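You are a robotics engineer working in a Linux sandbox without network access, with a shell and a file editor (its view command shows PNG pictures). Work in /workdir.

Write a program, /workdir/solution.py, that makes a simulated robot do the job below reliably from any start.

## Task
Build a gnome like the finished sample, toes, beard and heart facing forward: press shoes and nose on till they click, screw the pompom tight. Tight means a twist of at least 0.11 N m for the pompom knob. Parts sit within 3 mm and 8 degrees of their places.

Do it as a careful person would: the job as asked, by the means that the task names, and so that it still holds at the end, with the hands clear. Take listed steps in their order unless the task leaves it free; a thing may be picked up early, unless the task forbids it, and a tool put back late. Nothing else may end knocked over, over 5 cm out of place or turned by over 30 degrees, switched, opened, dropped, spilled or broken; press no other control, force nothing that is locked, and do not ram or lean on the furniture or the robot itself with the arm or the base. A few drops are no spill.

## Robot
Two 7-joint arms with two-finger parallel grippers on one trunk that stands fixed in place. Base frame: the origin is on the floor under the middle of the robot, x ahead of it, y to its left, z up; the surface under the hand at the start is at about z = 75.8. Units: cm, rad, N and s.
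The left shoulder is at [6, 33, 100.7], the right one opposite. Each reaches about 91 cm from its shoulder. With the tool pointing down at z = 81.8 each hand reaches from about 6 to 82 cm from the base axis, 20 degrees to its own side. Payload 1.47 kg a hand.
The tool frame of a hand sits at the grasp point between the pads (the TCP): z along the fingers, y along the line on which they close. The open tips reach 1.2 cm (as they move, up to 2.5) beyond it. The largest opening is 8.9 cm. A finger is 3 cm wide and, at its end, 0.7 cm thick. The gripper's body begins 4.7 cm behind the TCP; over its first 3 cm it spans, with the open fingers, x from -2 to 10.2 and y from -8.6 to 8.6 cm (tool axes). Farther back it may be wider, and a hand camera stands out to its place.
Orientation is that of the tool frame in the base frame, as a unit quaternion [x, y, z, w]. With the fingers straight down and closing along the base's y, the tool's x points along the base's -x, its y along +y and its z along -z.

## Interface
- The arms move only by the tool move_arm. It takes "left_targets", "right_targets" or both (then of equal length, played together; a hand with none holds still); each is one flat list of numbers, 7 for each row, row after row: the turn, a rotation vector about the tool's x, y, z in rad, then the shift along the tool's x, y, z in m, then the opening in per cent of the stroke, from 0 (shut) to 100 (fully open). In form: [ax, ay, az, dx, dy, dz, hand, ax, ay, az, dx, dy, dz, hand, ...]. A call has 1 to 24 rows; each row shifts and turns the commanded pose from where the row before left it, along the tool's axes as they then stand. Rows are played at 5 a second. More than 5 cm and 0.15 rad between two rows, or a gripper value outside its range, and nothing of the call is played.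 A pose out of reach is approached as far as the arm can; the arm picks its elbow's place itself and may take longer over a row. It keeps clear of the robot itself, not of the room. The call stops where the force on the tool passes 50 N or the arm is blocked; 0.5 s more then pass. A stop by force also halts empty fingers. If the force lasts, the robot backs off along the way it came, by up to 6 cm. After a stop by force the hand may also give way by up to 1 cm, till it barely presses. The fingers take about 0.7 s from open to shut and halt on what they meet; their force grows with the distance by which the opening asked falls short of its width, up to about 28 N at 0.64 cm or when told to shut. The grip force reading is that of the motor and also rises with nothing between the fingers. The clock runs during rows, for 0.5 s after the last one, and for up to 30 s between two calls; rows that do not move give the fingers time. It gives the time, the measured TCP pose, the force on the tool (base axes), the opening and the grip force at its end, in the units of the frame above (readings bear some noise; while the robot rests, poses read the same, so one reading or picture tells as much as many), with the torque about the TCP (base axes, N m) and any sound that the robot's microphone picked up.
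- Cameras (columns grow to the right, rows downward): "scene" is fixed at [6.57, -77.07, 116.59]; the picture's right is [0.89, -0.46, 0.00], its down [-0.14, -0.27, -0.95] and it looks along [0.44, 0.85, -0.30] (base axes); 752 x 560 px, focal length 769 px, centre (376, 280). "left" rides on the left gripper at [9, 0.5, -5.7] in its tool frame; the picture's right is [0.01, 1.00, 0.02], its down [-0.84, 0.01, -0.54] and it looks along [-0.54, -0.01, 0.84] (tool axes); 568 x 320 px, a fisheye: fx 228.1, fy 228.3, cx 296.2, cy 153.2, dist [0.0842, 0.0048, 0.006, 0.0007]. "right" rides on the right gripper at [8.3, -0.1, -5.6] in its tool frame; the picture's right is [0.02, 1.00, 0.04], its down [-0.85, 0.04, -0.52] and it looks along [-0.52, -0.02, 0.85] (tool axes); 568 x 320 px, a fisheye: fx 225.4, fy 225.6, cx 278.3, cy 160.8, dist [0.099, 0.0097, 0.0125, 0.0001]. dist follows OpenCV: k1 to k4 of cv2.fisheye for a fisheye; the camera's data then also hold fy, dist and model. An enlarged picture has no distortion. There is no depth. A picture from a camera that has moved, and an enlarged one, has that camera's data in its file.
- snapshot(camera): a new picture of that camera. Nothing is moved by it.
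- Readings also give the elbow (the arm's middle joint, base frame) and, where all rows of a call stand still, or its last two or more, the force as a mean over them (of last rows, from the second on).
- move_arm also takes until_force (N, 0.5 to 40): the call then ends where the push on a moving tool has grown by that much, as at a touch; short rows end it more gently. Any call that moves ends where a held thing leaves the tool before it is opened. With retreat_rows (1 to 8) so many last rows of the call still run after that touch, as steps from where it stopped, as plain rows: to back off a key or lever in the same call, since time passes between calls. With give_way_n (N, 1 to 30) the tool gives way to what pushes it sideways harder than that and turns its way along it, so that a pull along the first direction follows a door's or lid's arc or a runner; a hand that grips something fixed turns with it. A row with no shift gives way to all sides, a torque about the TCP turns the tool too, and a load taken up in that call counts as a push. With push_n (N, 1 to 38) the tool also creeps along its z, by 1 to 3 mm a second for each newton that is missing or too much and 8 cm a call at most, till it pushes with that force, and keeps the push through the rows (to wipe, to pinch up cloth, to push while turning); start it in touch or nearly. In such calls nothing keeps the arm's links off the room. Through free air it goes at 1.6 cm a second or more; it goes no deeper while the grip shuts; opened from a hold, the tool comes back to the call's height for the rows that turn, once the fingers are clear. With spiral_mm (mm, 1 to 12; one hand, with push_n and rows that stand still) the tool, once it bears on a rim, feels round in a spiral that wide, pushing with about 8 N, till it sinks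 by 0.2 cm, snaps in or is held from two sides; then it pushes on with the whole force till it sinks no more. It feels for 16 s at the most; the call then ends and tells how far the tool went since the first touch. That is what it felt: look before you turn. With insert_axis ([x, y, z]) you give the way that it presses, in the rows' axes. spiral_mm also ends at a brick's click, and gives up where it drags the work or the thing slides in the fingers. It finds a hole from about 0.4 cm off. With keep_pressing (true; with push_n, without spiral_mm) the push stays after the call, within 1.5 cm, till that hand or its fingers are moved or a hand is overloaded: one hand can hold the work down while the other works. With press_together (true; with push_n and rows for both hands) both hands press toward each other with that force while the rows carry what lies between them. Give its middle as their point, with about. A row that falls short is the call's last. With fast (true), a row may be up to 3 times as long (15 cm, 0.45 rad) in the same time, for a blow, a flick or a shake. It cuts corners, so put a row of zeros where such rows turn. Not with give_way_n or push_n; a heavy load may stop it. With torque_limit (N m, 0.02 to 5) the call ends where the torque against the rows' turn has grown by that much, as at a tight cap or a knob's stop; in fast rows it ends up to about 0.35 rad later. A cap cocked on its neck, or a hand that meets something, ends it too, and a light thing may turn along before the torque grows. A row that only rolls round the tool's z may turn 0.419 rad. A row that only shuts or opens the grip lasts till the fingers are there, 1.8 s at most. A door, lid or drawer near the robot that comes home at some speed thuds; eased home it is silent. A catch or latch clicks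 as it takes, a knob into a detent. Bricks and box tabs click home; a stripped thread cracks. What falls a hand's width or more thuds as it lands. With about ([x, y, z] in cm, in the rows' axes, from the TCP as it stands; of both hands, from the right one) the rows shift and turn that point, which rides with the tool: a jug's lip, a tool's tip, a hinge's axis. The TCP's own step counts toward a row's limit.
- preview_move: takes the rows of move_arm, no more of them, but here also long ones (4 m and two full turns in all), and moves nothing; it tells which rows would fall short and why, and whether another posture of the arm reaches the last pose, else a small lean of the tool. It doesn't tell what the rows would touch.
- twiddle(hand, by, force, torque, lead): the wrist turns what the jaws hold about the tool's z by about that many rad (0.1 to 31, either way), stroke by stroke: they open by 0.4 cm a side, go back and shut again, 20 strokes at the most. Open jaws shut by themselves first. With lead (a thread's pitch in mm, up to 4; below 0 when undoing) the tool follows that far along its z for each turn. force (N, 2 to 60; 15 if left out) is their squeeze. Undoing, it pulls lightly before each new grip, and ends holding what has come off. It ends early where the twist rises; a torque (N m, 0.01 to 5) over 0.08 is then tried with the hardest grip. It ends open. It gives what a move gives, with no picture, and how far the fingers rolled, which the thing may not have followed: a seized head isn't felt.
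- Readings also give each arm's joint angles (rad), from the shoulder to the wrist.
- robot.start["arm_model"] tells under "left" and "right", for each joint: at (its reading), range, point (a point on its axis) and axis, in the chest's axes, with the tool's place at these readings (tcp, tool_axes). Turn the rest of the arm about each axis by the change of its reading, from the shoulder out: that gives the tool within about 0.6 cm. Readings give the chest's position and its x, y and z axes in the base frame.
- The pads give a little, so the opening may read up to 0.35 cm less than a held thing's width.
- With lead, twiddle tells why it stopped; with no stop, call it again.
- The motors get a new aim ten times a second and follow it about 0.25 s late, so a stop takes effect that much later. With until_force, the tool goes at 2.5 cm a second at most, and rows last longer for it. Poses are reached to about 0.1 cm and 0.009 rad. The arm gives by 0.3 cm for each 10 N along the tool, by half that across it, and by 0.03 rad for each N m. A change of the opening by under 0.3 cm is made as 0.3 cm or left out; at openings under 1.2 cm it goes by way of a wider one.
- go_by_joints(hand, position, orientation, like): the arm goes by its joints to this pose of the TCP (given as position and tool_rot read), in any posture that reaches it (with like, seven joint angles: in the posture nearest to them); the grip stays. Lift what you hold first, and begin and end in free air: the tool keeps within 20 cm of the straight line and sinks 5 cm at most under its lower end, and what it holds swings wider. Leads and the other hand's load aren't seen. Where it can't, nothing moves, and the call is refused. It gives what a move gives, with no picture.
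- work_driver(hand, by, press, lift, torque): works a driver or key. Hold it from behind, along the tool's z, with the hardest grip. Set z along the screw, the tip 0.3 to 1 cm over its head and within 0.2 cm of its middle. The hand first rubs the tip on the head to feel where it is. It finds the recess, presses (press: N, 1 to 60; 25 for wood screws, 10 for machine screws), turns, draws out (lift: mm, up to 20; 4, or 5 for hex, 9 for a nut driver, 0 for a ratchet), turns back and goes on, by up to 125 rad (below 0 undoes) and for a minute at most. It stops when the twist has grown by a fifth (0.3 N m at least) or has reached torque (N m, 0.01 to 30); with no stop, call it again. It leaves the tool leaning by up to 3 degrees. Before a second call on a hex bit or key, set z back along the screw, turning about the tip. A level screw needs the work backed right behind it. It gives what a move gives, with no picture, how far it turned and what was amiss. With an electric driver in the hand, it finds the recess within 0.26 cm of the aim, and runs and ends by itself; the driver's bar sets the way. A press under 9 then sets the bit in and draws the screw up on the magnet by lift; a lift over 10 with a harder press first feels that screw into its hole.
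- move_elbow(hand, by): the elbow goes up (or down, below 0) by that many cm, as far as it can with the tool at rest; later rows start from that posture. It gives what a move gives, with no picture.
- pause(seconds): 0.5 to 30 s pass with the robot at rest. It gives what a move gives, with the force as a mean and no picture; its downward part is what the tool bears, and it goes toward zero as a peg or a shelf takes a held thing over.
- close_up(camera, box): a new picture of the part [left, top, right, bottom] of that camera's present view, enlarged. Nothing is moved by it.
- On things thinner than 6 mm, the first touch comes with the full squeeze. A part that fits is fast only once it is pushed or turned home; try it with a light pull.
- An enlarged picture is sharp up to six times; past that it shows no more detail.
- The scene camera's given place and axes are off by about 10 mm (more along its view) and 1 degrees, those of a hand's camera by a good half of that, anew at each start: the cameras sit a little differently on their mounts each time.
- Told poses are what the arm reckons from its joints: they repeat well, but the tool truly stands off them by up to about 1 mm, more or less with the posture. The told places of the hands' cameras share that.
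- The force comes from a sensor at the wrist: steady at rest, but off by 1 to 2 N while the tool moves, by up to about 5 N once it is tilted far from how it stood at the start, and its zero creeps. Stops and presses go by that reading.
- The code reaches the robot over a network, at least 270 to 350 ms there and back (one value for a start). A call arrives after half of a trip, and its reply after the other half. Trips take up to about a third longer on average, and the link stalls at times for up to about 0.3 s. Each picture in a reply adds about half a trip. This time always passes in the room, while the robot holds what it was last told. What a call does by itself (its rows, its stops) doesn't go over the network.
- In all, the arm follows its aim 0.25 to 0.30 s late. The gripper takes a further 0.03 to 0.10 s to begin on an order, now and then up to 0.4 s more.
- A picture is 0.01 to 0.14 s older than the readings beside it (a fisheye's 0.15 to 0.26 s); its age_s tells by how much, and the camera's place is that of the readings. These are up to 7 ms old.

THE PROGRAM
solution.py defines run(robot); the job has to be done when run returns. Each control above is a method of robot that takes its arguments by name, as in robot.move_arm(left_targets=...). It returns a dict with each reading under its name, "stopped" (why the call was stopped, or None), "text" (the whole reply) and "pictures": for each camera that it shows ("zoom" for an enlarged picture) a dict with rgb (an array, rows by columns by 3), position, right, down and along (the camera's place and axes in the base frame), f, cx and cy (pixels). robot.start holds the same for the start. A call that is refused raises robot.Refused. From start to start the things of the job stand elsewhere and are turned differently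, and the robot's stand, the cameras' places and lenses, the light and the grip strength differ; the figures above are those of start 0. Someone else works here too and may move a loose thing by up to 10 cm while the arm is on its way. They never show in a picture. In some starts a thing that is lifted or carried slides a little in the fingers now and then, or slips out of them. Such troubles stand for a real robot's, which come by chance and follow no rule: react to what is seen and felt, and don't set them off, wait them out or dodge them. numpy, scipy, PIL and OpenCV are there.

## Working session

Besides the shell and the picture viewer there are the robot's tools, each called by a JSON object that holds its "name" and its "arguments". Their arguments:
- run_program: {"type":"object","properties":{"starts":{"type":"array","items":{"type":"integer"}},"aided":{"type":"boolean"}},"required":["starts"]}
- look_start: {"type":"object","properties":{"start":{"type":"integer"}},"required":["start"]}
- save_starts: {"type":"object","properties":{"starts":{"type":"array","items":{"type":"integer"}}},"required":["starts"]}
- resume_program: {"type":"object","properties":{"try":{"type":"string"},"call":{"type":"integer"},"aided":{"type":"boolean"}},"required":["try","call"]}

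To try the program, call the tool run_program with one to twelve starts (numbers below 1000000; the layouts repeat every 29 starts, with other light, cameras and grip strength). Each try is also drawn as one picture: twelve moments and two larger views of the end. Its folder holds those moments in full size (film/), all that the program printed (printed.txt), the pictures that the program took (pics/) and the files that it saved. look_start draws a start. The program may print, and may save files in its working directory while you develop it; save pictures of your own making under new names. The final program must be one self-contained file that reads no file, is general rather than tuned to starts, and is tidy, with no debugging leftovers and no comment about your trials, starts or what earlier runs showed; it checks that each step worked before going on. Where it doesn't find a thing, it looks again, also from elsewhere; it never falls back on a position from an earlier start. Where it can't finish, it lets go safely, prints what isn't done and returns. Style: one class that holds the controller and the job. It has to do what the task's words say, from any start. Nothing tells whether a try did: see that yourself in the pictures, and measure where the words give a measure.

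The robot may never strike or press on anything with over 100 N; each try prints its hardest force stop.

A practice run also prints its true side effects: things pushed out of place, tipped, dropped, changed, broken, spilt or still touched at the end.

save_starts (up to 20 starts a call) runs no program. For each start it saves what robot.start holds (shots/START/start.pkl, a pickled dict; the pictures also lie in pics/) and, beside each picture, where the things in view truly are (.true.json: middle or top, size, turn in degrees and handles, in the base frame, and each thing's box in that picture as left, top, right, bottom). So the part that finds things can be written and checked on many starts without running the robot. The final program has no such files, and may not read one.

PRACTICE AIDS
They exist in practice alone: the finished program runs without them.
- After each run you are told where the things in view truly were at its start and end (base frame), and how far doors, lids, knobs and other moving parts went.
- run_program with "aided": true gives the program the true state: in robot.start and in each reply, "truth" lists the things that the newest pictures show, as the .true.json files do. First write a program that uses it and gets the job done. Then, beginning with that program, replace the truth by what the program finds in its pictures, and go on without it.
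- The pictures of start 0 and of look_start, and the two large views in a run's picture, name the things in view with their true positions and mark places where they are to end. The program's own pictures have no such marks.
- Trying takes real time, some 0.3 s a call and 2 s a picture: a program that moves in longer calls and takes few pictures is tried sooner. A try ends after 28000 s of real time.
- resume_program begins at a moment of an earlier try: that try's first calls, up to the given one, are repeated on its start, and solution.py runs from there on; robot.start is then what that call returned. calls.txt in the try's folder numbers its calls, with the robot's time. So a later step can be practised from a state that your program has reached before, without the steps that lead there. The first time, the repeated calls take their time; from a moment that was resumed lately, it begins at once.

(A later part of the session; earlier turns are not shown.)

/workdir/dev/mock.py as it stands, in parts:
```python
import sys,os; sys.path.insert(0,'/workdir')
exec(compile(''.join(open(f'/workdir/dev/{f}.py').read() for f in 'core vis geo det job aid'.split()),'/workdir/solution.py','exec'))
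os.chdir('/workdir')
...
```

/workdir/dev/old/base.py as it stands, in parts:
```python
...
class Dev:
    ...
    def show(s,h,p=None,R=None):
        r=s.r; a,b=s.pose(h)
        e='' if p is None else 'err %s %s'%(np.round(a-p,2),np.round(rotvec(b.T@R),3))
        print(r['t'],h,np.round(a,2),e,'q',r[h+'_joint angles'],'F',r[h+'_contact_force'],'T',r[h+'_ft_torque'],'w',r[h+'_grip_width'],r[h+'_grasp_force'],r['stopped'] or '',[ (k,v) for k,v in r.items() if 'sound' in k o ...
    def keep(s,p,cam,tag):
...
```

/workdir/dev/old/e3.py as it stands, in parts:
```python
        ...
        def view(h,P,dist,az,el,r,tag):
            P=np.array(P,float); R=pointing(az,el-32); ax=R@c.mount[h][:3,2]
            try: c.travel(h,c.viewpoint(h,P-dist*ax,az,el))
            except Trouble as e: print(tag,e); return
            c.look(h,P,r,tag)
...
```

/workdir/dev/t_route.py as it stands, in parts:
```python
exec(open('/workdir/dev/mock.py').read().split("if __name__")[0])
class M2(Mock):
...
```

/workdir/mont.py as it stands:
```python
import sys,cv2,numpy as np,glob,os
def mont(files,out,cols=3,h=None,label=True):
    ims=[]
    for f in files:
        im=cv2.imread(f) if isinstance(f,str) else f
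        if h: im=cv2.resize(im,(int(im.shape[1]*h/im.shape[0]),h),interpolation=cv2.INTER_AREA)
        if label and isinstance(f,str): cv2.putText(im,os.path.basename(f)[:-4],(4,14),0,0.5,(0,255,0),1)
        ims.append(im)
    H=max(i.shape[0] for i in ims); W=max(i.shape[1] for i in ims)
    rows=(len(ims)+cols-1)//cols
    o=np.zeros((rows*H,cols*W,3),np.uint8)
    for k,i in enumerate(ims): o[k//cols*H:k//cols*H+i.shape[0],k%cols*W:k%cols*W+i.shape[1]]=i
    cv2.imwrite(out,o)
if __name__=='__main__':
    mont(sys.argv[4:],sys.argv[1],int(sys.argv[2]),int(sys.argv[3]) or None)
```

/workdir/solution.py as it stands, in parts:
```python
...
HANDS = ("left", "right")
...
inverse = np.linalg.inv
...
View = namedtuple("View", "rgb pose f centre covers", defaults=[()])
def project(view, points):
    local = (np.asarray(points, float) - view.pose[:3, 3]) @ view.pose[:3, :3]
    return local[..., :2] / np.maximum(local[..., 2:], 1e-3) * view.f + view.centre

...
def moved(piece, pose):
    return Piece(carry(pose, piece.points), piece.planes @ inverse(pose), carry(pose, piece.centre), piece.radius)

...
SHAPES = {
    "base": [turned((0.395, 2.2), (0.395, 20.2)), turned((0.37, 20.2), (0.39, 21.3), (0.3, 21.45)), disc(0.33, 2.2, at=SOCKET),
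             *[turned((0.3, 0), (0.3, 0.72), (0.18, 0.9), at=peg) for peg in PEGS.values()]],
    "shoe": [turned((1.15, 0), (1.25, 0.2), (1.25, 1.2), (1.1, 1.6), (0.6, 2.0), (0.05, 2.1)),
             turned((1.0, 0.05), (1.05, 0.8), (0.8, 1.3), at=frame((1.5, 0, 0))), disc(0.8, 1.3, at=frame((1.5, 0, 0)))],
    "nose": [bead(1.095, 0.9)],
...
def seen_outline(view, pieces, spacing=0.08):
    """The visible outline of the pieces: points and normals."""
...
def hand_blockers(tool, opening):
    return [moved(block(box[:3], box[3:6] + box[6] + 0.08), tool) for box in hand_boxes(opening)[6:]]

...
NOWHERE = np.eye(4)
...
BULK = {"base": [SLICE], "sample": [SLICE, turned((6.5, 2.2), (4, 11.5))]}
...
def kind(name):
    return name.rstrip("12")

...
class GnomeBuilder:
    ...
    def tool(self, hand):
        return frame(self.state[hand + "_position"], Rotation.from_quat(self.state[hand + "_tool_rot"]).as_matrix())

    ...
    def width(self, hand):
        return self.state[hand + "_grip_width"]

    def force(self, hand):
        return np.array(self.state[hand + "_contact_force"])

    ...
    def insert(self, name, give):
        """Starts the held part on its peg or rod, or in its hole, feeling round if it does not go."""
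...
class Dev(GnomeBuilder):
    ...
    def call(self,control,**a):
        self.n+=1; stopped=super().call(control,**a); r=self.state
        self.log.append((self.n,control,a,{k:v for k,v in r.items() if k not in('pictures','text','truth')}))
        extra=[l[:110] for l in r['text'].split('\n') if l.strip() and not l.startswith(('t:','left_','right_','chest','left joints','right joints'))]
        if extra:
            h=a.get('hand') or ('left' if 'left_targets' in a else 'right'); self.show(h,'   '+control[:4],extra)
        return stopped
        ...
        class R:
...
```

```bash
cd /workdir; cat > dev/ld.py <<'EOF'
import sys,pickle,glob; sys.path.insert(0,'/workdir')
exec(compile(''.join(open(f'/workdir/dev/{f}.py').read() for f in 'core vis geo det job aid'.split()),'/workdir/solution.py','exec'))
from mont import mont
def load(run,start='*'):
    d=pickle.load(open(glob.glob(f'/workdir/runs/{int(run):03d}_start{start}/data.pkl')[0],'rb'))
    for p in d['pics']:
        pose=p['pose'] if p['fixed'] or p['hand'] not in d['fix'] else p['pose']@d['fix'][p['hand']]
        p['view']=View(cv2.imdecode(p['jpg'],1)[...,::-1].copy(),pose,p['f'],p['centre'],[b for h in HANDS for b in hand_blockers(p['tool'][h],p['width'][h])])
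    return d
def show(ims,out='a',cols=4,h=None,labels=None):
    o=[]
    for k,im in enumerate(ims):
        im=np.ascontiguousarray(im[...,::-1]).copy()
        if labels is not None: cv2.putText(im,str(labels[k]),(4,22),0,0.7,(0,255,0),2)
        o.append(im)
    mont(o,f'/workdir/pics/{out}.png',cols,h)
def bright(im,gain): return (255*(im/255.)**(1/gain)).astype(np.uint8)
def showp(P,idx,out='a',cols=4,h=None,gain=1):
    show([bright(P[i]['view'].rgb,gain) for i in idx],out,cols,h,[f"{i} {P[i]['tag']}" for i in idx])
def rect(view,o,a,b,ra,rb,ppc=30,grid=1.0,gain=1.0):
    u=np.arange(ra[0],ra[1],1/ppc); v=np.arange(rb[1],rb[0],-1/ppc)
    X=np.array(o)+u[None,:,None]*np.array(a)+v[:,None,None]*np.array(b)
    uv=project(view,X).astype(np.float32)
    im=bright(cv2.remap(view.rgb,uv[...,0],uv[...,1],cv2.INTER_CUBIC),gain)
    if grid:
        ov=im.copy()
        for k in np.arange(np.ceil(ra[0]/grid),ra[1]/grid):
            x=int(round((k*grid-ra[0])*ppc)); cv2.line(ov,(x,0),(x,len(v)),(0,255,255) if k else (255,0,0),1)
        for k in np.arange(np.ceil(rb[0]/grid),rb[1]/grid):
            y=int(round((rb[1]-k*grid)*ppc)); cv2.line(ov,(0,y),(len(u),y),(0,255,255) if k else (255,0,0),1)
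        im=cv2.addWeighted(im,0.75,ov,0.25,0)
        st=max(1,int(np.ceil(34/(ppc*grid))))
        for k in np.arange(np.ceil(ra[0]/grid),ra[1]/grid):
            if k%st==0: cv2.putText(im,'%g'%round(k*grid,2),(int((k*grid-ra[0])*ppc)-6,len(v)-4),0,0.4,(255,255,0),1)
        for k in np.arange(np.ceil(rb[0]/grid),rb[1]/grid):
            if k%st==0: cv2.putText(im,'%g'%round(k*grid,2),(0,int((rb[1]-k*grid)*ppc)+4),0,0.4,(255,255,0),1)
    return im
def fit_case(d,k):
    """shape and covered views of logged fit k"""
    f=d['fits'][k]; P=f['poses']; back=inverse(P[f['name']])
    shape=[moved(p,back@P[n]) for n in f['family'] for p in SHAPES[kind(n)]]
    oth=[moved(p,P[n]) for n in P if n not in f['family'] and not np.allclose(P[n],NOWHERE) for p in SHAPES[kind(n)]+BULK.get(n,[])]
    return f,shape,[d['pics'][i]['view']._replace(covers=d['pics'][i]['view'].covers+oth) for i in f['idx']]
def drawn(view,shape,poses,gain=1.5):
    im=bright(view.rgb,gain).copy()
    for pose,col in zip(poses,[(0,255,0),(255,0,255),(0,255,255)]):
        for p in project(view,seen_outline(view,[moved(q,pose) for q in shape],0.12)[0]):
            cv2.circle(im,tuple(np.rint(p*16).astype(int).tolist()),16,col,-1,cv2.LINE_AA,4)
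    return im
def showf(d,ks,out='a',cols=4,h=None,gain=1.5):
    ims,lab=[],[]
    for k in ks:
        f,shape,views=fit_case(d,k)
        for v,i in zip(views,f['idx']): ims.append(drawn(v,shape,[f['fit'][0]],gain)); lab.append(f"f{k} {d['pics'][i]['tag']}")
    show(ims,out,cols,h,lab)
def calls(d,a,b):
    for n,c,arg,r in d['log']:
        if a<=n<=b:
            h=arg.get('hand') or ('left' if 'left_targets' in arg else 'right'); R=Rotation.from_quat(r[h+'_tool_rot']).as_matrix()
            print(n,'t%.0f'%r['t'],c[:4],h[0],np.array(r[h+'_position']),'z',R[:,2].round(2),'F',r[h+'_contact_force'],'w',r[h+'_grip_width'],r[h+'_grasp_force'],r.get('heard') or '',(r['stopped'] or '')[:50])
EOF
cat > dev/lg.sh <<'EOF'
#!/bin/sh
# compact log: lg.sh run start
sed -e 's/stops so far: [0-9]*, the hardest at [0-9]* N//' /workdir/runs/$(printf %03d $1)_start$2/log.txt | grep -vE '^#[0-9]+ t[0-9]+ +(move|go_b) .* w [0-9.]+ *$' | grep -v ' found ' | sed -e 's/  */ /g; s/-0\. /0 /g; s/0\. /0 /g; s/\[ /[/g; s/ \]/]/g' | cut -c1-170
EOF
chmod +x dev/lg.sh; dev/lg.sh 11 0 | sed -n '20,200p'
```

```text
#161 t288 fit10 shoe2 None [61.75 -28.19 75.82] 87.5 d [-0.01 0 0] [0 0 0.1] sup 0.91 len 63 err [0 0 -0.] -1
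#161 t288 == shoe1
#169 t306 fit11 shoe1 None [35.92 6.01 75.79] 31.5 d [-0.08 0.07 -0.06] [0 0 -0.3] sup 0.99 len 27 err [0 0 -0.1] 1
#174 t314 fit12 shoe1 left [35.89 6.06 75.82] 31.5 d [-0.01 0.06 0.03] [0 -0.2 0] sup 0.89 len 9 err [-0.1 0 0] 1
#184 t329 fit13 base None [54.79 -3.12 75.92] -126.1 d [0.07 -0.01 0.07] [0 0 -0.] sup 0.80 len 39 err [0 0.1 0] -0
#185 t329 fit14 shoe1 left [53.78 -7.9 83.97] -129.2 d [-0.05 -0.01 -0.09] [-1. -2.2 -2.8] sup 0.75 len 7 err [0.2 0.1 -0.1] 4
#188 t334 fit15 shoe1 left [53.68 -8.01 79.75] -126.6 d [-0.01 0 -0.06] [-0.2 0 -0.4] sup 0.83 len 7 err [0.2 0.2 -0.1] 3
#192 t339 feed 0.22:-0 0.39:0 0.39:3 h 0.83
#194 t340 fit16 shoe1 left [53.7 -8.02 79.64] -126.4 d [-0.01 0 0.07] [-0.1 0.3 -0.3] sup 0.82 len 7 err [0.2 0.1 0] 3
#198 t345 feed 0.25:-0 0.33:2 0.33:4 h 0.90
#200 t347 fit17 shoe1 left [53.65 -8.16 79.53] -126.5 d [-0.05 0 0.02] [-0.1 0 -0.2] sup 0.91 len 8 err [0.2 0.2 0] 3
#205 t353 feed 0.26:-0 0.40:-0 0.50:1 0.52:5 h 0.71
#207 t354 fit18 shoe1 left [53.83 -7.88 79.37] -126.3 d [-0.01 0 -0.02] [-0.2 0.5 -0.3] sup 0.90 len 8 err [0.2 0.2 -0.1] 2
#214 t363 feed 0.24:-0 0.32:1 0.32:5 h 0.90
#216 t364 fit19 shoe1 left [53.81 -8.11 79.5] -126.7 d [-0.02 0 0.02] [-0.1 0.1 -0.3] sup 0.89 len 8 err [0.2 0.2 -0.1] 1
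#220 t369 feed 0.17:-0 0.31:0 0.31:4 h 0.90
#221 t370 !! the shoe does not go on
#222 t372 -- set down shoe1
#227 t384 fit20 shoe1 left [33.15 21.81 83.17] -45.3 d [0 0 -0.04] [0 -1. -0.3] sup 0.88 len 8 err [-0.2 0.3 -0.1] 1
#239 t399 feed 0.23:-0 0.43:-0 0.68:-0 0.92:-0 1.16:-0 1.40:-0 1.68:-0 1.83:2 1.84:10 h -2.24
#277 t458 tour left edge 61 table 75.87
#310 t508 tour right edge 67 table 75.87
#310 t508 fit21 base None [54.85 -3.1 75.85] -125.9 d [-0.04 0.04 -0.07] [0 0 0.3] sup 0.95 len 88 err [0 0.2 0] 0
#310 t508 fit22 sample None [43.03 45.99 75.95] -160.5 d [0 0.02 -0.04] [0.1 0.1 0] sup 0.92 len 77 err [0 0.4 0.2] 1
#310 t508 fit23 hat None [40.33 -18.8 75.89] -0.0 d [0.02 0 0.03] [-0.1 0.1 0] sup 0.98 len 160 err [0 -0.1 0.1]
#310 t508 fit24 body None [45.79 -26.83 75.89] 0.0 d [0 0 0.04] [-0.1 0.1 0] sup 0.94 len 163 err [0 0 0.1]
#310 t508 fit25 beard None [51.65 24.35 82.73] -176.1 d [0.01 0.02 -0.01] [0.1 0 0] sup 0.93 len 179 err [0 0 0.1] -0
#310 t508 fit26 heart None [44.57 21.89 76.58] 87.8 d [-0.02 0 0] [0 0 -0.] sup 0.93 len 130 err [0 -0.1 0.2] -150
#310 t508 fit27 pompom None [41.34 25.34 75.9] -0.0 d [0 -0.02 0.01] [0 0 -0.] sup 1.00 len 47 err [0 -0.1 0.1]
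#310 t508 fit28 nose None [43.12 3.56 75.89] 0.0 d [0.02 0 0.01] [0 0 0.] sup 1.00 len 34 err [0 0 0.1]
#310 t508 fit29 shoe1 None [32.88 22.09 75.87] -46.2 d [0.33 0.01 0.03] [0 0 -1.] sup 0.96 len 58 err [0 -0.1 0] -0
#310 t508 fit30 shoe2 None [61.76 -28.19 75.82] 87.8 d [0.01 -0.01 0] [0 0 0.4] sup 0.92 len 64 err [0 0 -0.] -0
#310 t508 == shoe1
#318 t523 fit31 shoe1 None [32.9 22.1 75.91] -45.9 d [0.01 0.02 0.03] [0 0 0.3] sup 0.96 len 26 err [0 -0.1 0.1] 0
#323 t531 fit32 shoe1 left [32.9 22.1 75.89] -45.3 d [0 0 -0.02] [0 -0.1 0.6] sup 0.84 len 8 err [0.1 -0.1 0] 1
#333 t548 fit33 base None [54.82 -3.09 75.9] -126.1 d [0.01 -0.03 0.06] [0 0 -0.2] sup 0.79 len 40 err [0 0.2 0] -0
#334 t548 fit34 shoe1 left [53.76 -8.05 84.01] -125.9 d [0.05 0 -0.04] [0 -1.5 0] sup 0.85 len 8 err [0 -0.1 0.1] 1
#337 t552 fit35 shoe1 left [53.77 -7.99 79.87] -126.0 d [-0.01 0.01 0.02] [0.1 -0.2 0.1] sup 0.84 len 8 err [0 0 0.] 1
#345 t562 feed 0.21:0 0.42:-0 0.53:1 0.53:4 h 0.70
#347 t564 fit36 shoe1 left [53.67 -7.98 79.36] -126.1 d [0.05 0 0] [-0.1 -2.7 -0.1] sup 0.76 len 6 err [0 -0.1 0] 1
#350 t568 feed 0.23:0 0.26:3 h 0.98
#352 t569 fit37 shoe1 left [53.63 -8.14 79.77] -126.2 d [-0.03 0 0] [0 1.2 -0.1] sup 0.80 len 7 err [0 -0.1 0.1] 1
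#361 t580 feed 0.23:-0 0.38:0 0.60:0 0.77:0 1.01:-0 h 0.22
#362 t580 fit38 shoe1 left [53.72 -7.86 78.31] -126.0 d [0.13 0.01 -0.02] [0.1 -0.4 0.2] sup 0.87 len 8 err [-0.1 -0.1 0.1] 1
#368 t587 move l [52.9 -9.01 81.34] F [-4.3, 3.8, 12.4] tw -0.02 w 2.28 heard: snap 
#368 t587 feed 0.13:1 0.15:4 0.15:7 0.17:10 0.25:12 h -0.02
#376 t597 fit39 base None [54.9 -2.92 75.93] -125.9 d [-0.19 -0.04 0.03] [0 0 0.2] sup 0.93 len 74 err [0 0.1 0.1] 0
#376 t597 fit40 shoe1 base [53.84 -7.79 78.13] -126.4 d [-0.03 0 -0.01] [0 0 -0.5] sup 0.88 len 24 err [0.1 0 0.1] -0
#381 t608 == shoe2
#389 t620 fit41 shoe2 None [61.73 -28.11 75.87] 87.8 d [0.07 0.04 0.06] [0 0 0.] sup 1.00 len 28 err [-0.1 0 0] -0
#394 t628 fit42 shoe2 right [61.71 -28.11 75.88] 87.7 d [0 0.02 0] [0 0 -0.1] sup 0.87 len 9 err [0 0 0.] -0
#404 t645 fit43 base None [54.84 -2.98 75.93] -126.0 d [0.08 -0.02 -0.01] [0 0 -0.1] sup 0.71 len 44 err [-0.1 0 0] -0
#405 t645 fit44 shoe2 right [50.45 -5.63 84.13] -131.4 d [0.21 -0.04 0.01] [-1.5 -2.5 -5.6] sup 0.75 len 7 err [0 -0.1 0.1] 2
#408 t650 fit45 shoe2 right [50.56 -5.46 79.82] -126.0 d [-0.12 0 0.01] [0 0.6 0.1] sup 0.80 len 8 err [0 -0.1 0.1] 2
#417 t661 feed 0.19:0 0.40:0 0.59:0 0.70:-0 0.92:0 h 0.25
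#418 t661 fit46 shoe2 right [50.53 -5.4 78.37] -126.6 d [-0.13 -0.01 0] [-0.5 3.8 -0.5] sup 0.94 len 9 err [0 -0.1 0] 1
#423 t667 move r [49.97 -6.31 81.19] F [-1.3, -2.8, 9.1] tw -0.08 w 2.44 heard: snap 
#423 t667 feed 0.11:1 0.16:5 0.20:7 0.35:9 h -0.07
#431 t677 fit47 base None [54.88 -2.9 75.87] -125.9 d [-0.08 -0.01 -0.06] [0 0 0.2] sup 0.90 len 84 err [0 0.1 0] 0
#431 t677 fit48 shoe2 base [50.57 -5.45 78.06] -126.3 d [-0.02 0 -0.01] [0 0 -0.5] sup 0.85 len 24 err [0 -0.1 0] -0
#433 t682 == body
#441 t696 fit49 body None [45.84 -26.77 75.85] -165.0 d [-0.07 -0.04 -0.04] [0 0 -0.] sup 0.96 len 53 err [0.1 0 0]
#446 t704 fit50 body right [45.86 -26.79 75.85] -164.8 d [-0.01 0.03 0] [0.1 0 0.2] sup 0.87 len 16 err [0.1 0 0.1]
#455 t718 fit51 base None [54.87 -2.9 75.8] -125.8 d [0 0 -0.07] [0 -0.1 0.1] sup 1.00 len 33 err [0 0.1 -0.1] 0
#456 t718 fit52 body right [54.89 -2.93 99.6] 129.2 d [-0.03 0.02 0] [0.1 -0.2 0] sup 0.87 len 17 err [0.1 0 0]
#459 t722 fit53 body right [54.8 -2.78 98.04] 129.1 d [0.04 0.03 0.01] [0.1 0.2 -0.1] sup 0.86 len 17 err [0 -0.1 0]
#465 t729 feed 0.12:0 0.38:0 0.50:0 0.74:0 0.86:0 h 18.66
#471 t743 feed 0.21:-0 0.32:-0 0.55:0 0.57:2 0.58:6 h 0.06
#479 t755 fit54 base None [54.86 -2.78 75.71] -125.7 d [-0.09 -0.08 -0.09] [0.1 0 0] sup 0.99 len 46 err [-0.1 0.2 -0.2] 0
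#479 t755 fit55 body base [54.85 -2.74 77.88] 129.1 d [0.03 -0.02 -0.03] [0 0 -0.] sup 0.96 len 12 err [-0.1 0.1 -0.1]
#481 t759 == nose
#489 t778 fit56 beard None [51.65 24.42 82.59] -176.2 d [-0.01 -0.07 -0.14] [0 0 -0.1] sup 0.95 len 45 err [0 0.1 -0.1] -0
#494 t787 fit57 beard left [51.62 24.42 82.63] -175.4 d [0.04 0 0.04] [0 -0.2 0.8] sup 0.99 len 15 err [0 0.1 0] 1
#499 t794 fit58 beard left [33.05 21.98 84.86] -114.8 d [-0.03 0.02 0] [0 1. 0.1] sup 0.97 len 15 err [-0.1 -0.1 0] 3
#507 t806 fit59 nose None [43.09 3.59 75.83] -135.0 d [0 -0.04 -0.06] [0 0 0.] sup 1.00 len 14 err [0 0 0.]
#515 t818 fit60 nose right [43.12 3.55 75.84] -134.9 d [0.01 0.05 0.01] [0 0 0.1] sup 0.98 len 5 err [0 0 0.]
#523 t830 fit61 beard left [33.11 22.04 84.91] -119.7 d [0.02 0.01 0.07] [-0.2 -0.7 -3.5] sup 0.93 len 81 err [0.1 0 0.1] -2
#524 t830 fit62 nose right [30.74 17.06 92.24] -115.0 d [0 0 -0.04] [0 0 0.] sup 1.00 len 5 err [0 0 -0.1]
#527 t835 fit63 nose right [31.91 20.14 89.42] -115.1 d [-0.21 -0.01 0.03] [0 0.7 0] sup 1.00 len 5 err [0.1 -0.1 -0.2]
#532 t841 feed 0.25:-0 0.39:0 0.54:1 0.65:3 h 0.58
#541 t850 feed 0.39:-3 0.51:-3 0.62:1 0.67:3 0.73:6 0.84:8 0.96:11 1.14:11 1.27:13 h -0.25
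#554 t868 move r [31.08 18.68 90.85] F [-3.8, -10.3, 12.6] tw -0.01 w 0.0 heard: snap 
#554 t868 feed 0.25:-0 0.46:-0 0.77:-0 0.87:2 0.99:6 1.11:10 1.26:13 1.39:15
#560 t875 fit64 beard left [33.1 22.09 84.88] -119.7 d [-0.06 -0.02 0] [0 3.8 -0.3] sup 0.95 len 84 err [0 0 0.1] -2
#560 t875 fit65 nose beard [32.33 20.88 87.95] -115.0 d [0.01 0 0] [0 0 0.] sup 1.00 len 14 err [0 0 0.1]
#563 t882 -- set down beard
#567 t891 fit66 beard left [51.8 24.44 91.69] -175.9 d [-0.05 0 -0.08] [-0.1 0.9 0.5] sup 0.89 len 17 err [0 0 0.] 0
#579 t907 feed 0.22:-0 0.46:-0 0.74:0 0.98:-0 1.22:-0 1.48:-1 1.71:-0 1.93:0 1.98:3 h -1.81
#584 t916 == beard
#593 t928 fit67 beard None [51.72 24.41 82.64] -176.8 d [-0.05 -0.02 0.02] [0 0 -0.5] sup 0.89 len 40 err [0 0.1 0] 0
#601 t941 fit68 beard left [51.73 24.41 82.64] -176.5 d [-0.02 0 0] [-0.1 0.2 0.3] sup 0.57 len 26 err [0 0.1 0] 0
#610 t955 fit69 base None [54.9 -2.83 75.87] -125.8 d [0.02 0.06 0.16] [-0.1 0.1 -0.1] sup 0.96 len 78 err [0 0.2 0] 0
#611 t955 fit70 beard left [54.86 -2.74 99.33] -125.4 d [-0.01 0.01 0] [0 0 0.1] sup 0.84 len 35 err [-0.1 0 0] 1
#614 t959 fit71 beard left [54.88 -2.84 98.16] -126.1 d [-0.01 0 0.01] [0 0 -0.1] sup 0.81 len 33 err [0 0 0.] -0
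#620 t966 feed 0.24:0 0.34:0 0.59:0 0.82:0 0.94:-0 h 12.02
#622 t972 fit72 beard left [54.88 -2.81 85.35] -126.0 d [-0.01 0 0.01] [0 0 0.] sup 0.91 len 16 err [0 0 0.] 0
#628 t979 feed 0.25:0 0.35:0 0.63:0 0.75:1 0.75:4 h -0.02
#636 t990 fit73 base None [54.93 -2.8 75.85] -125.8 d [-0.05 0.01 -0.02] [0 0 -0.] sup 0.93 len 69 err [0 0.2 0] 0
#636 t990 fit74 beard base [54.93 -2.78 84.66] -125.7 d [-0.01 0.01 0] [0 -0.1 0.1] sup 0.92 len 30 err [0 0.1 0] 0
#638 t995 == heart
#649 t1012 fit75 heart None [44.53 21.86 76.44] -61.4 d [-0.14 0.02 0.05] [0.1 0 0] sup 0.95 len 29 err [0 -0.1 0] 61
#655 t1021 fit76 heart right [44.55 21.84 76.44] 150.1 d [0 -0.03 0] [-0.2 0 0.7] sup 0.74 len 9 err [0 -0.1 0] -88
#665 t1039 fit77 base None [54.85 -2.9 75.88] -125.9 d [0.14 -0.01 0.02] [-0.1 0 0] sup 0.90 len 185 err [-0.1 0.1 0] 0
#666 t1039 fit78 heart right [58.72 -7.29 82.28] -125.6 d [0.34 0.03 -0.04] [0.3 -1.5 0.2] sup 0.69 len 10 err [-0.1 -0.1 0] -178
#669 t1045 fit79 heart right [58.8 -7.06 78.91] -126.2 d [0.07 -0.01 0.03] [-0.1 -0.6 0] sup 0.69 len 9 err [-0.1 -0.1 0.1] -177
#673 t1050 feed 0.22:-0 0.26:2 0.27:5 h 1.85
#675 t1051 fit80 heart right [58.79 -7.08 78.61] -126.2 d [0.07 0.03 0.04] [-0.1 -0.6 -0.2] sup 0.79 len 9 err [-0.1 -0.1 0.1] -177
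#684 t1062 feed 0.11:0 0.32:0 0.53:0 0.72:0 0.93:0 h 1.13
#686 t1063 fit81 heart right [58.66 -7.2 77.02] -125.9 d [0.04 -0.03 0.02] [-0.2 0.1 -0.1] sup 0.74 len 7 err [-0.1 -0.1 0.1] -178
#692 t1071 feed 0.23:0 0.32:0 0.44:2 0.45:6 0.47:8 h 0.28
#700 t1081 fit82 base None [54.84 -2.93 75.88] -125.8 d [0.02 0 0.01] [0 0 0.1] sup 0.86 len 213 err [-0.1 0.1 0] 0
#700 t1081 fit83 heart base [58.76 -7.1 76.51] -125.1 d [0.04 -0.02 0.22] [-0.3 0 0.7] sup 0.86 len 40 err [-0.1 -0.1 0.1] -176
#702 t1086 == hat
#711 t1101 fit84 hat None [40.38 -18.72 75.84] 120.0 d [0.05 -0.08 -0.05] [-0.1 0 0] sup 0.98 len 65 err [0.1 0 0]
#716 t1110 fit85 hat left [40.36 -18.72 75.84] 121.7 d [0.01 0.02 0.01] [0.1 0.1 1.7] sup 0.93 len 26 err [0.1 0 0]
#725 t1125 fit86 base None [54.99 -2.82 75.89] -126.1 d [-0.18 0.06 0] [0.1 -0.1 -0.3] sup 0.89 len 131 err [0.1 0.2 0] -0
#726 t1125 fit87 hat left [54.94 -2.98 99.52] 159.0 d [-0.09 0.01 -0.06] [0 2.2 0] sup 0.88 len 26 err [0 0.1 -0.1]
#729 t1128 fit88 hat left [54.92 -2.76 98.19] 159.1 d [0.04 0.01 -0.02] [0 0.3 0] sup 0.88 len 25 err [-0.1 0 -0.1]
#735 t1136 feed 0.21:-0 0.38:-0 0.63:-0 0.74:-0 0.97:-0 h 9.41
#742 t1146 feed 0.08:0 0.31:0 0.56:-0 0.67:0 0.67:3 0.67:6 h -0.09
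#750 t1158 fit89 base None [54.97 -2.8 75.87] -125.9 d [0 -0.02 -0.02] [-0.5 -0.1 0.2] sup 0.83 len 149 err [0.1 0.2 0] 0
#750 t1158 fit90 hat base [55.08 -2.85 87.34] 159.2 d [-0.05 0.01 0.07] [0 0 0.] sup 0.97 len 62 err [0.1 0 0.1]
#753 t1164 == pompom
#761 t1175 fit91 pompom None [41.3 25.41 75.76] 165.0 d [0.05 -0.06 -0.14] [0 0 -0.] sup 1.00 len 19 err [0 0 -0.]
#766 t1183 fit92 pompom left [41.29 25.44 75.78] 164.8 d [0.01 -0.02 0.02] [0 0 -0.2] sup 0.99 len 7 err [0 0 -0.]
#783 t1214 feed 0.23:0 0.39:0 0.46:4 0.46:7 0.46:12 0.47:16 0.47:21
#788 t1220 fit93 base None [54.97 -2.82 75.9] -125.8 d [0.02 0.01 0.03] [0 0.1 0] sup 0.84 len 152 err [0.1 0.1 0.1] 0
#789 t1220 fit94 pompom left [55.09 -2.84 99.53] 144.4 d [-0.03 0 0.02] [0 0.2 0] sup 0.98 len 7 err [0 0.1 -0.1]
#793 t1226 fit95 pompom left [55.03 -2.88 98.16] -79.6 d [-0.01 -0.01 -0.01] [0 0.5 0] sup 0.97 len 7 err [0 0 -0.]
#798 t1232 feed 0.16:-0 0.40:-0 0.51:1 0.54:3 h 1.03
#800 t1233 fit96 pompom left [55.08 -2.9 97.72] -79.6 d [0.01 -0.01 0.06] [0 0 0.] sup 0.98 len 7 err [0 0 0.]
#804 t1238 feed 0.17:0 0.40:0 0.42:3 h 1.15
#806 t1240 fit97 pompom left [55.11 -3.09 97.87] -79.6 d [0 0 -0.01] [0 0.5 0] sup 0.98 len 7 err [0 0 -0.]
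#812 t1247 feed 0.19:0 0.35:0 0.53:1 0.53:3 h 0.99
#814 t1248 fit98 pompom left [55.05 -2.69 97.67] -79.5 d [0 -0.01 -0.01] [0 0.4 0] sup 0.97 len 7 err [0.1 0 0]
#818 t1254 feed 0.19:-0 0.36:-0 0.47:3 h 1.13
#820 t1255 fit99 pompom left [55.3 -2.83 97.87] -79.5 d [0.01 0 -0.01] [0 0.5 0] sup 0.99 len 6 err [0 -0.1 0]
#826 t1263 feed 0.24:-0 0.39:-0 0.57:0 0.65:-0 0.67:1 h 0.93
#827 t1267 spin 4.20 l [54.98 -2.87 99.38] F [2.1, 2.0, 1.6] tw -0.00 w 2.88
#833 t1280 spin 4.43 l [55.09 -2.8 99.05] F [2.3, 1.3, 1.4] tw 0.00 w 2.93
#841 t1296 spin 4.42 l [55.18 -2.75 98.93] F [2.3, 2.0, 2.1] tw -0.01 w 2.88
#848 t1310 spin 4.42 l [55.13 -2.7 98.67] F [2.0, 1.5, 3.0] tw 0.00 w 2.93
#854 t1323 spin 4.42 l [55.12 -2.78 98.51] F [2.3, 2.0, 2.0] tw 0.01 w 2.93
#861 t1338 spin 4.41 l [55.33 -2.69 98.22] F [2.6, 1.4, 2.6] tw 0.00 w 2.88
#869 t1355 spin 4.41 l [55.31 -2.76 98.] F [2.7, 1.9, 3.2] tw -0.00 w 2.88
#876 t1370 spin 4.42 l [55.18 -2.73 97.82] F [2.7, 2.0, 2.0] tw -0.03 w 2.88
#882 t1383 move l [55.19 -2.75 97.62] F [0.2, 0.5, 0.4] tw -0.09 w 2.93 stopped in row 9 (left hand): the torque grew by the amount asked; the commanded pose is now the m
#882 t1383 spin 4.42 l [55.19 -2.75 97.62] F [0.2, 0.5, 0.4] tw -0.09 w 2.93
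#883 t1385 spin 0.07 l [55.24 -2.8 97.58] F [0.9, -1.5, 2.9] tw 0.04 w 2.88
#884 t1386 spin 0.07 l [55.12 -2.89 97.53] F [-1.4, -2.2, 3.2] tw -0.00 w 2.88
#885 t1388 spin 0.07 l [55.09 -2.81 97.51] F [-3.2, -0.6, 3.7] tw 0.02 w 2.88
#886 t1389 spin 0.07 l [55.21 -2.6 97.5] F [-1.2, 0.7, 1.2] tw 0.09 w 2.88
#887 t1391 spin 0.07 l [55.18 -2.87 97.49] F [-1.1, -1.4, 4.1] tw 0.08 w 2.88
#888 t1392 spin 0.07 l [55.19 -2.86 97.49] F [-0.9, -2.3, 3.0] tw 0.12 w 2.88
#889 t1394 spin 0.07 l [55.21 -2.8 97.49] F [-0.9, -1.9, 3.1] tw 0.12 w 2.88
#890 t1395 spin 0.07 l [55.23 -2.75 97.48] F [-0.8, -1.0, 3.1] tw 0.10 w 2.88
#891 t1396 spin 0.07 l [55.22 -2.67 97.48] F [-0.7, -0.6, 3.2] tw 0.11 w 2.88
#892 t1398 spin 0.07 l [55.24 -2.74 97.47] F [-0.2, -0.4, 3.4] tw 0.18 w 2.84
#899 t1405 fit100 base None [55.27 -3. 75.78] -139.7 d [-0.03 0.35 -0.12] [0 0.3 -13.9] sup 0.68 len 129 err [0.1 0.2 -0.1] -3
#899 t1405 fit101 pompom base [55.27 -3.17 96.02] -93.4 d [0.05 -0.01 0.04] [0 0 -0.] sup 0.99 len 18 err [0.1 0 0]
#908 t1425 end
```

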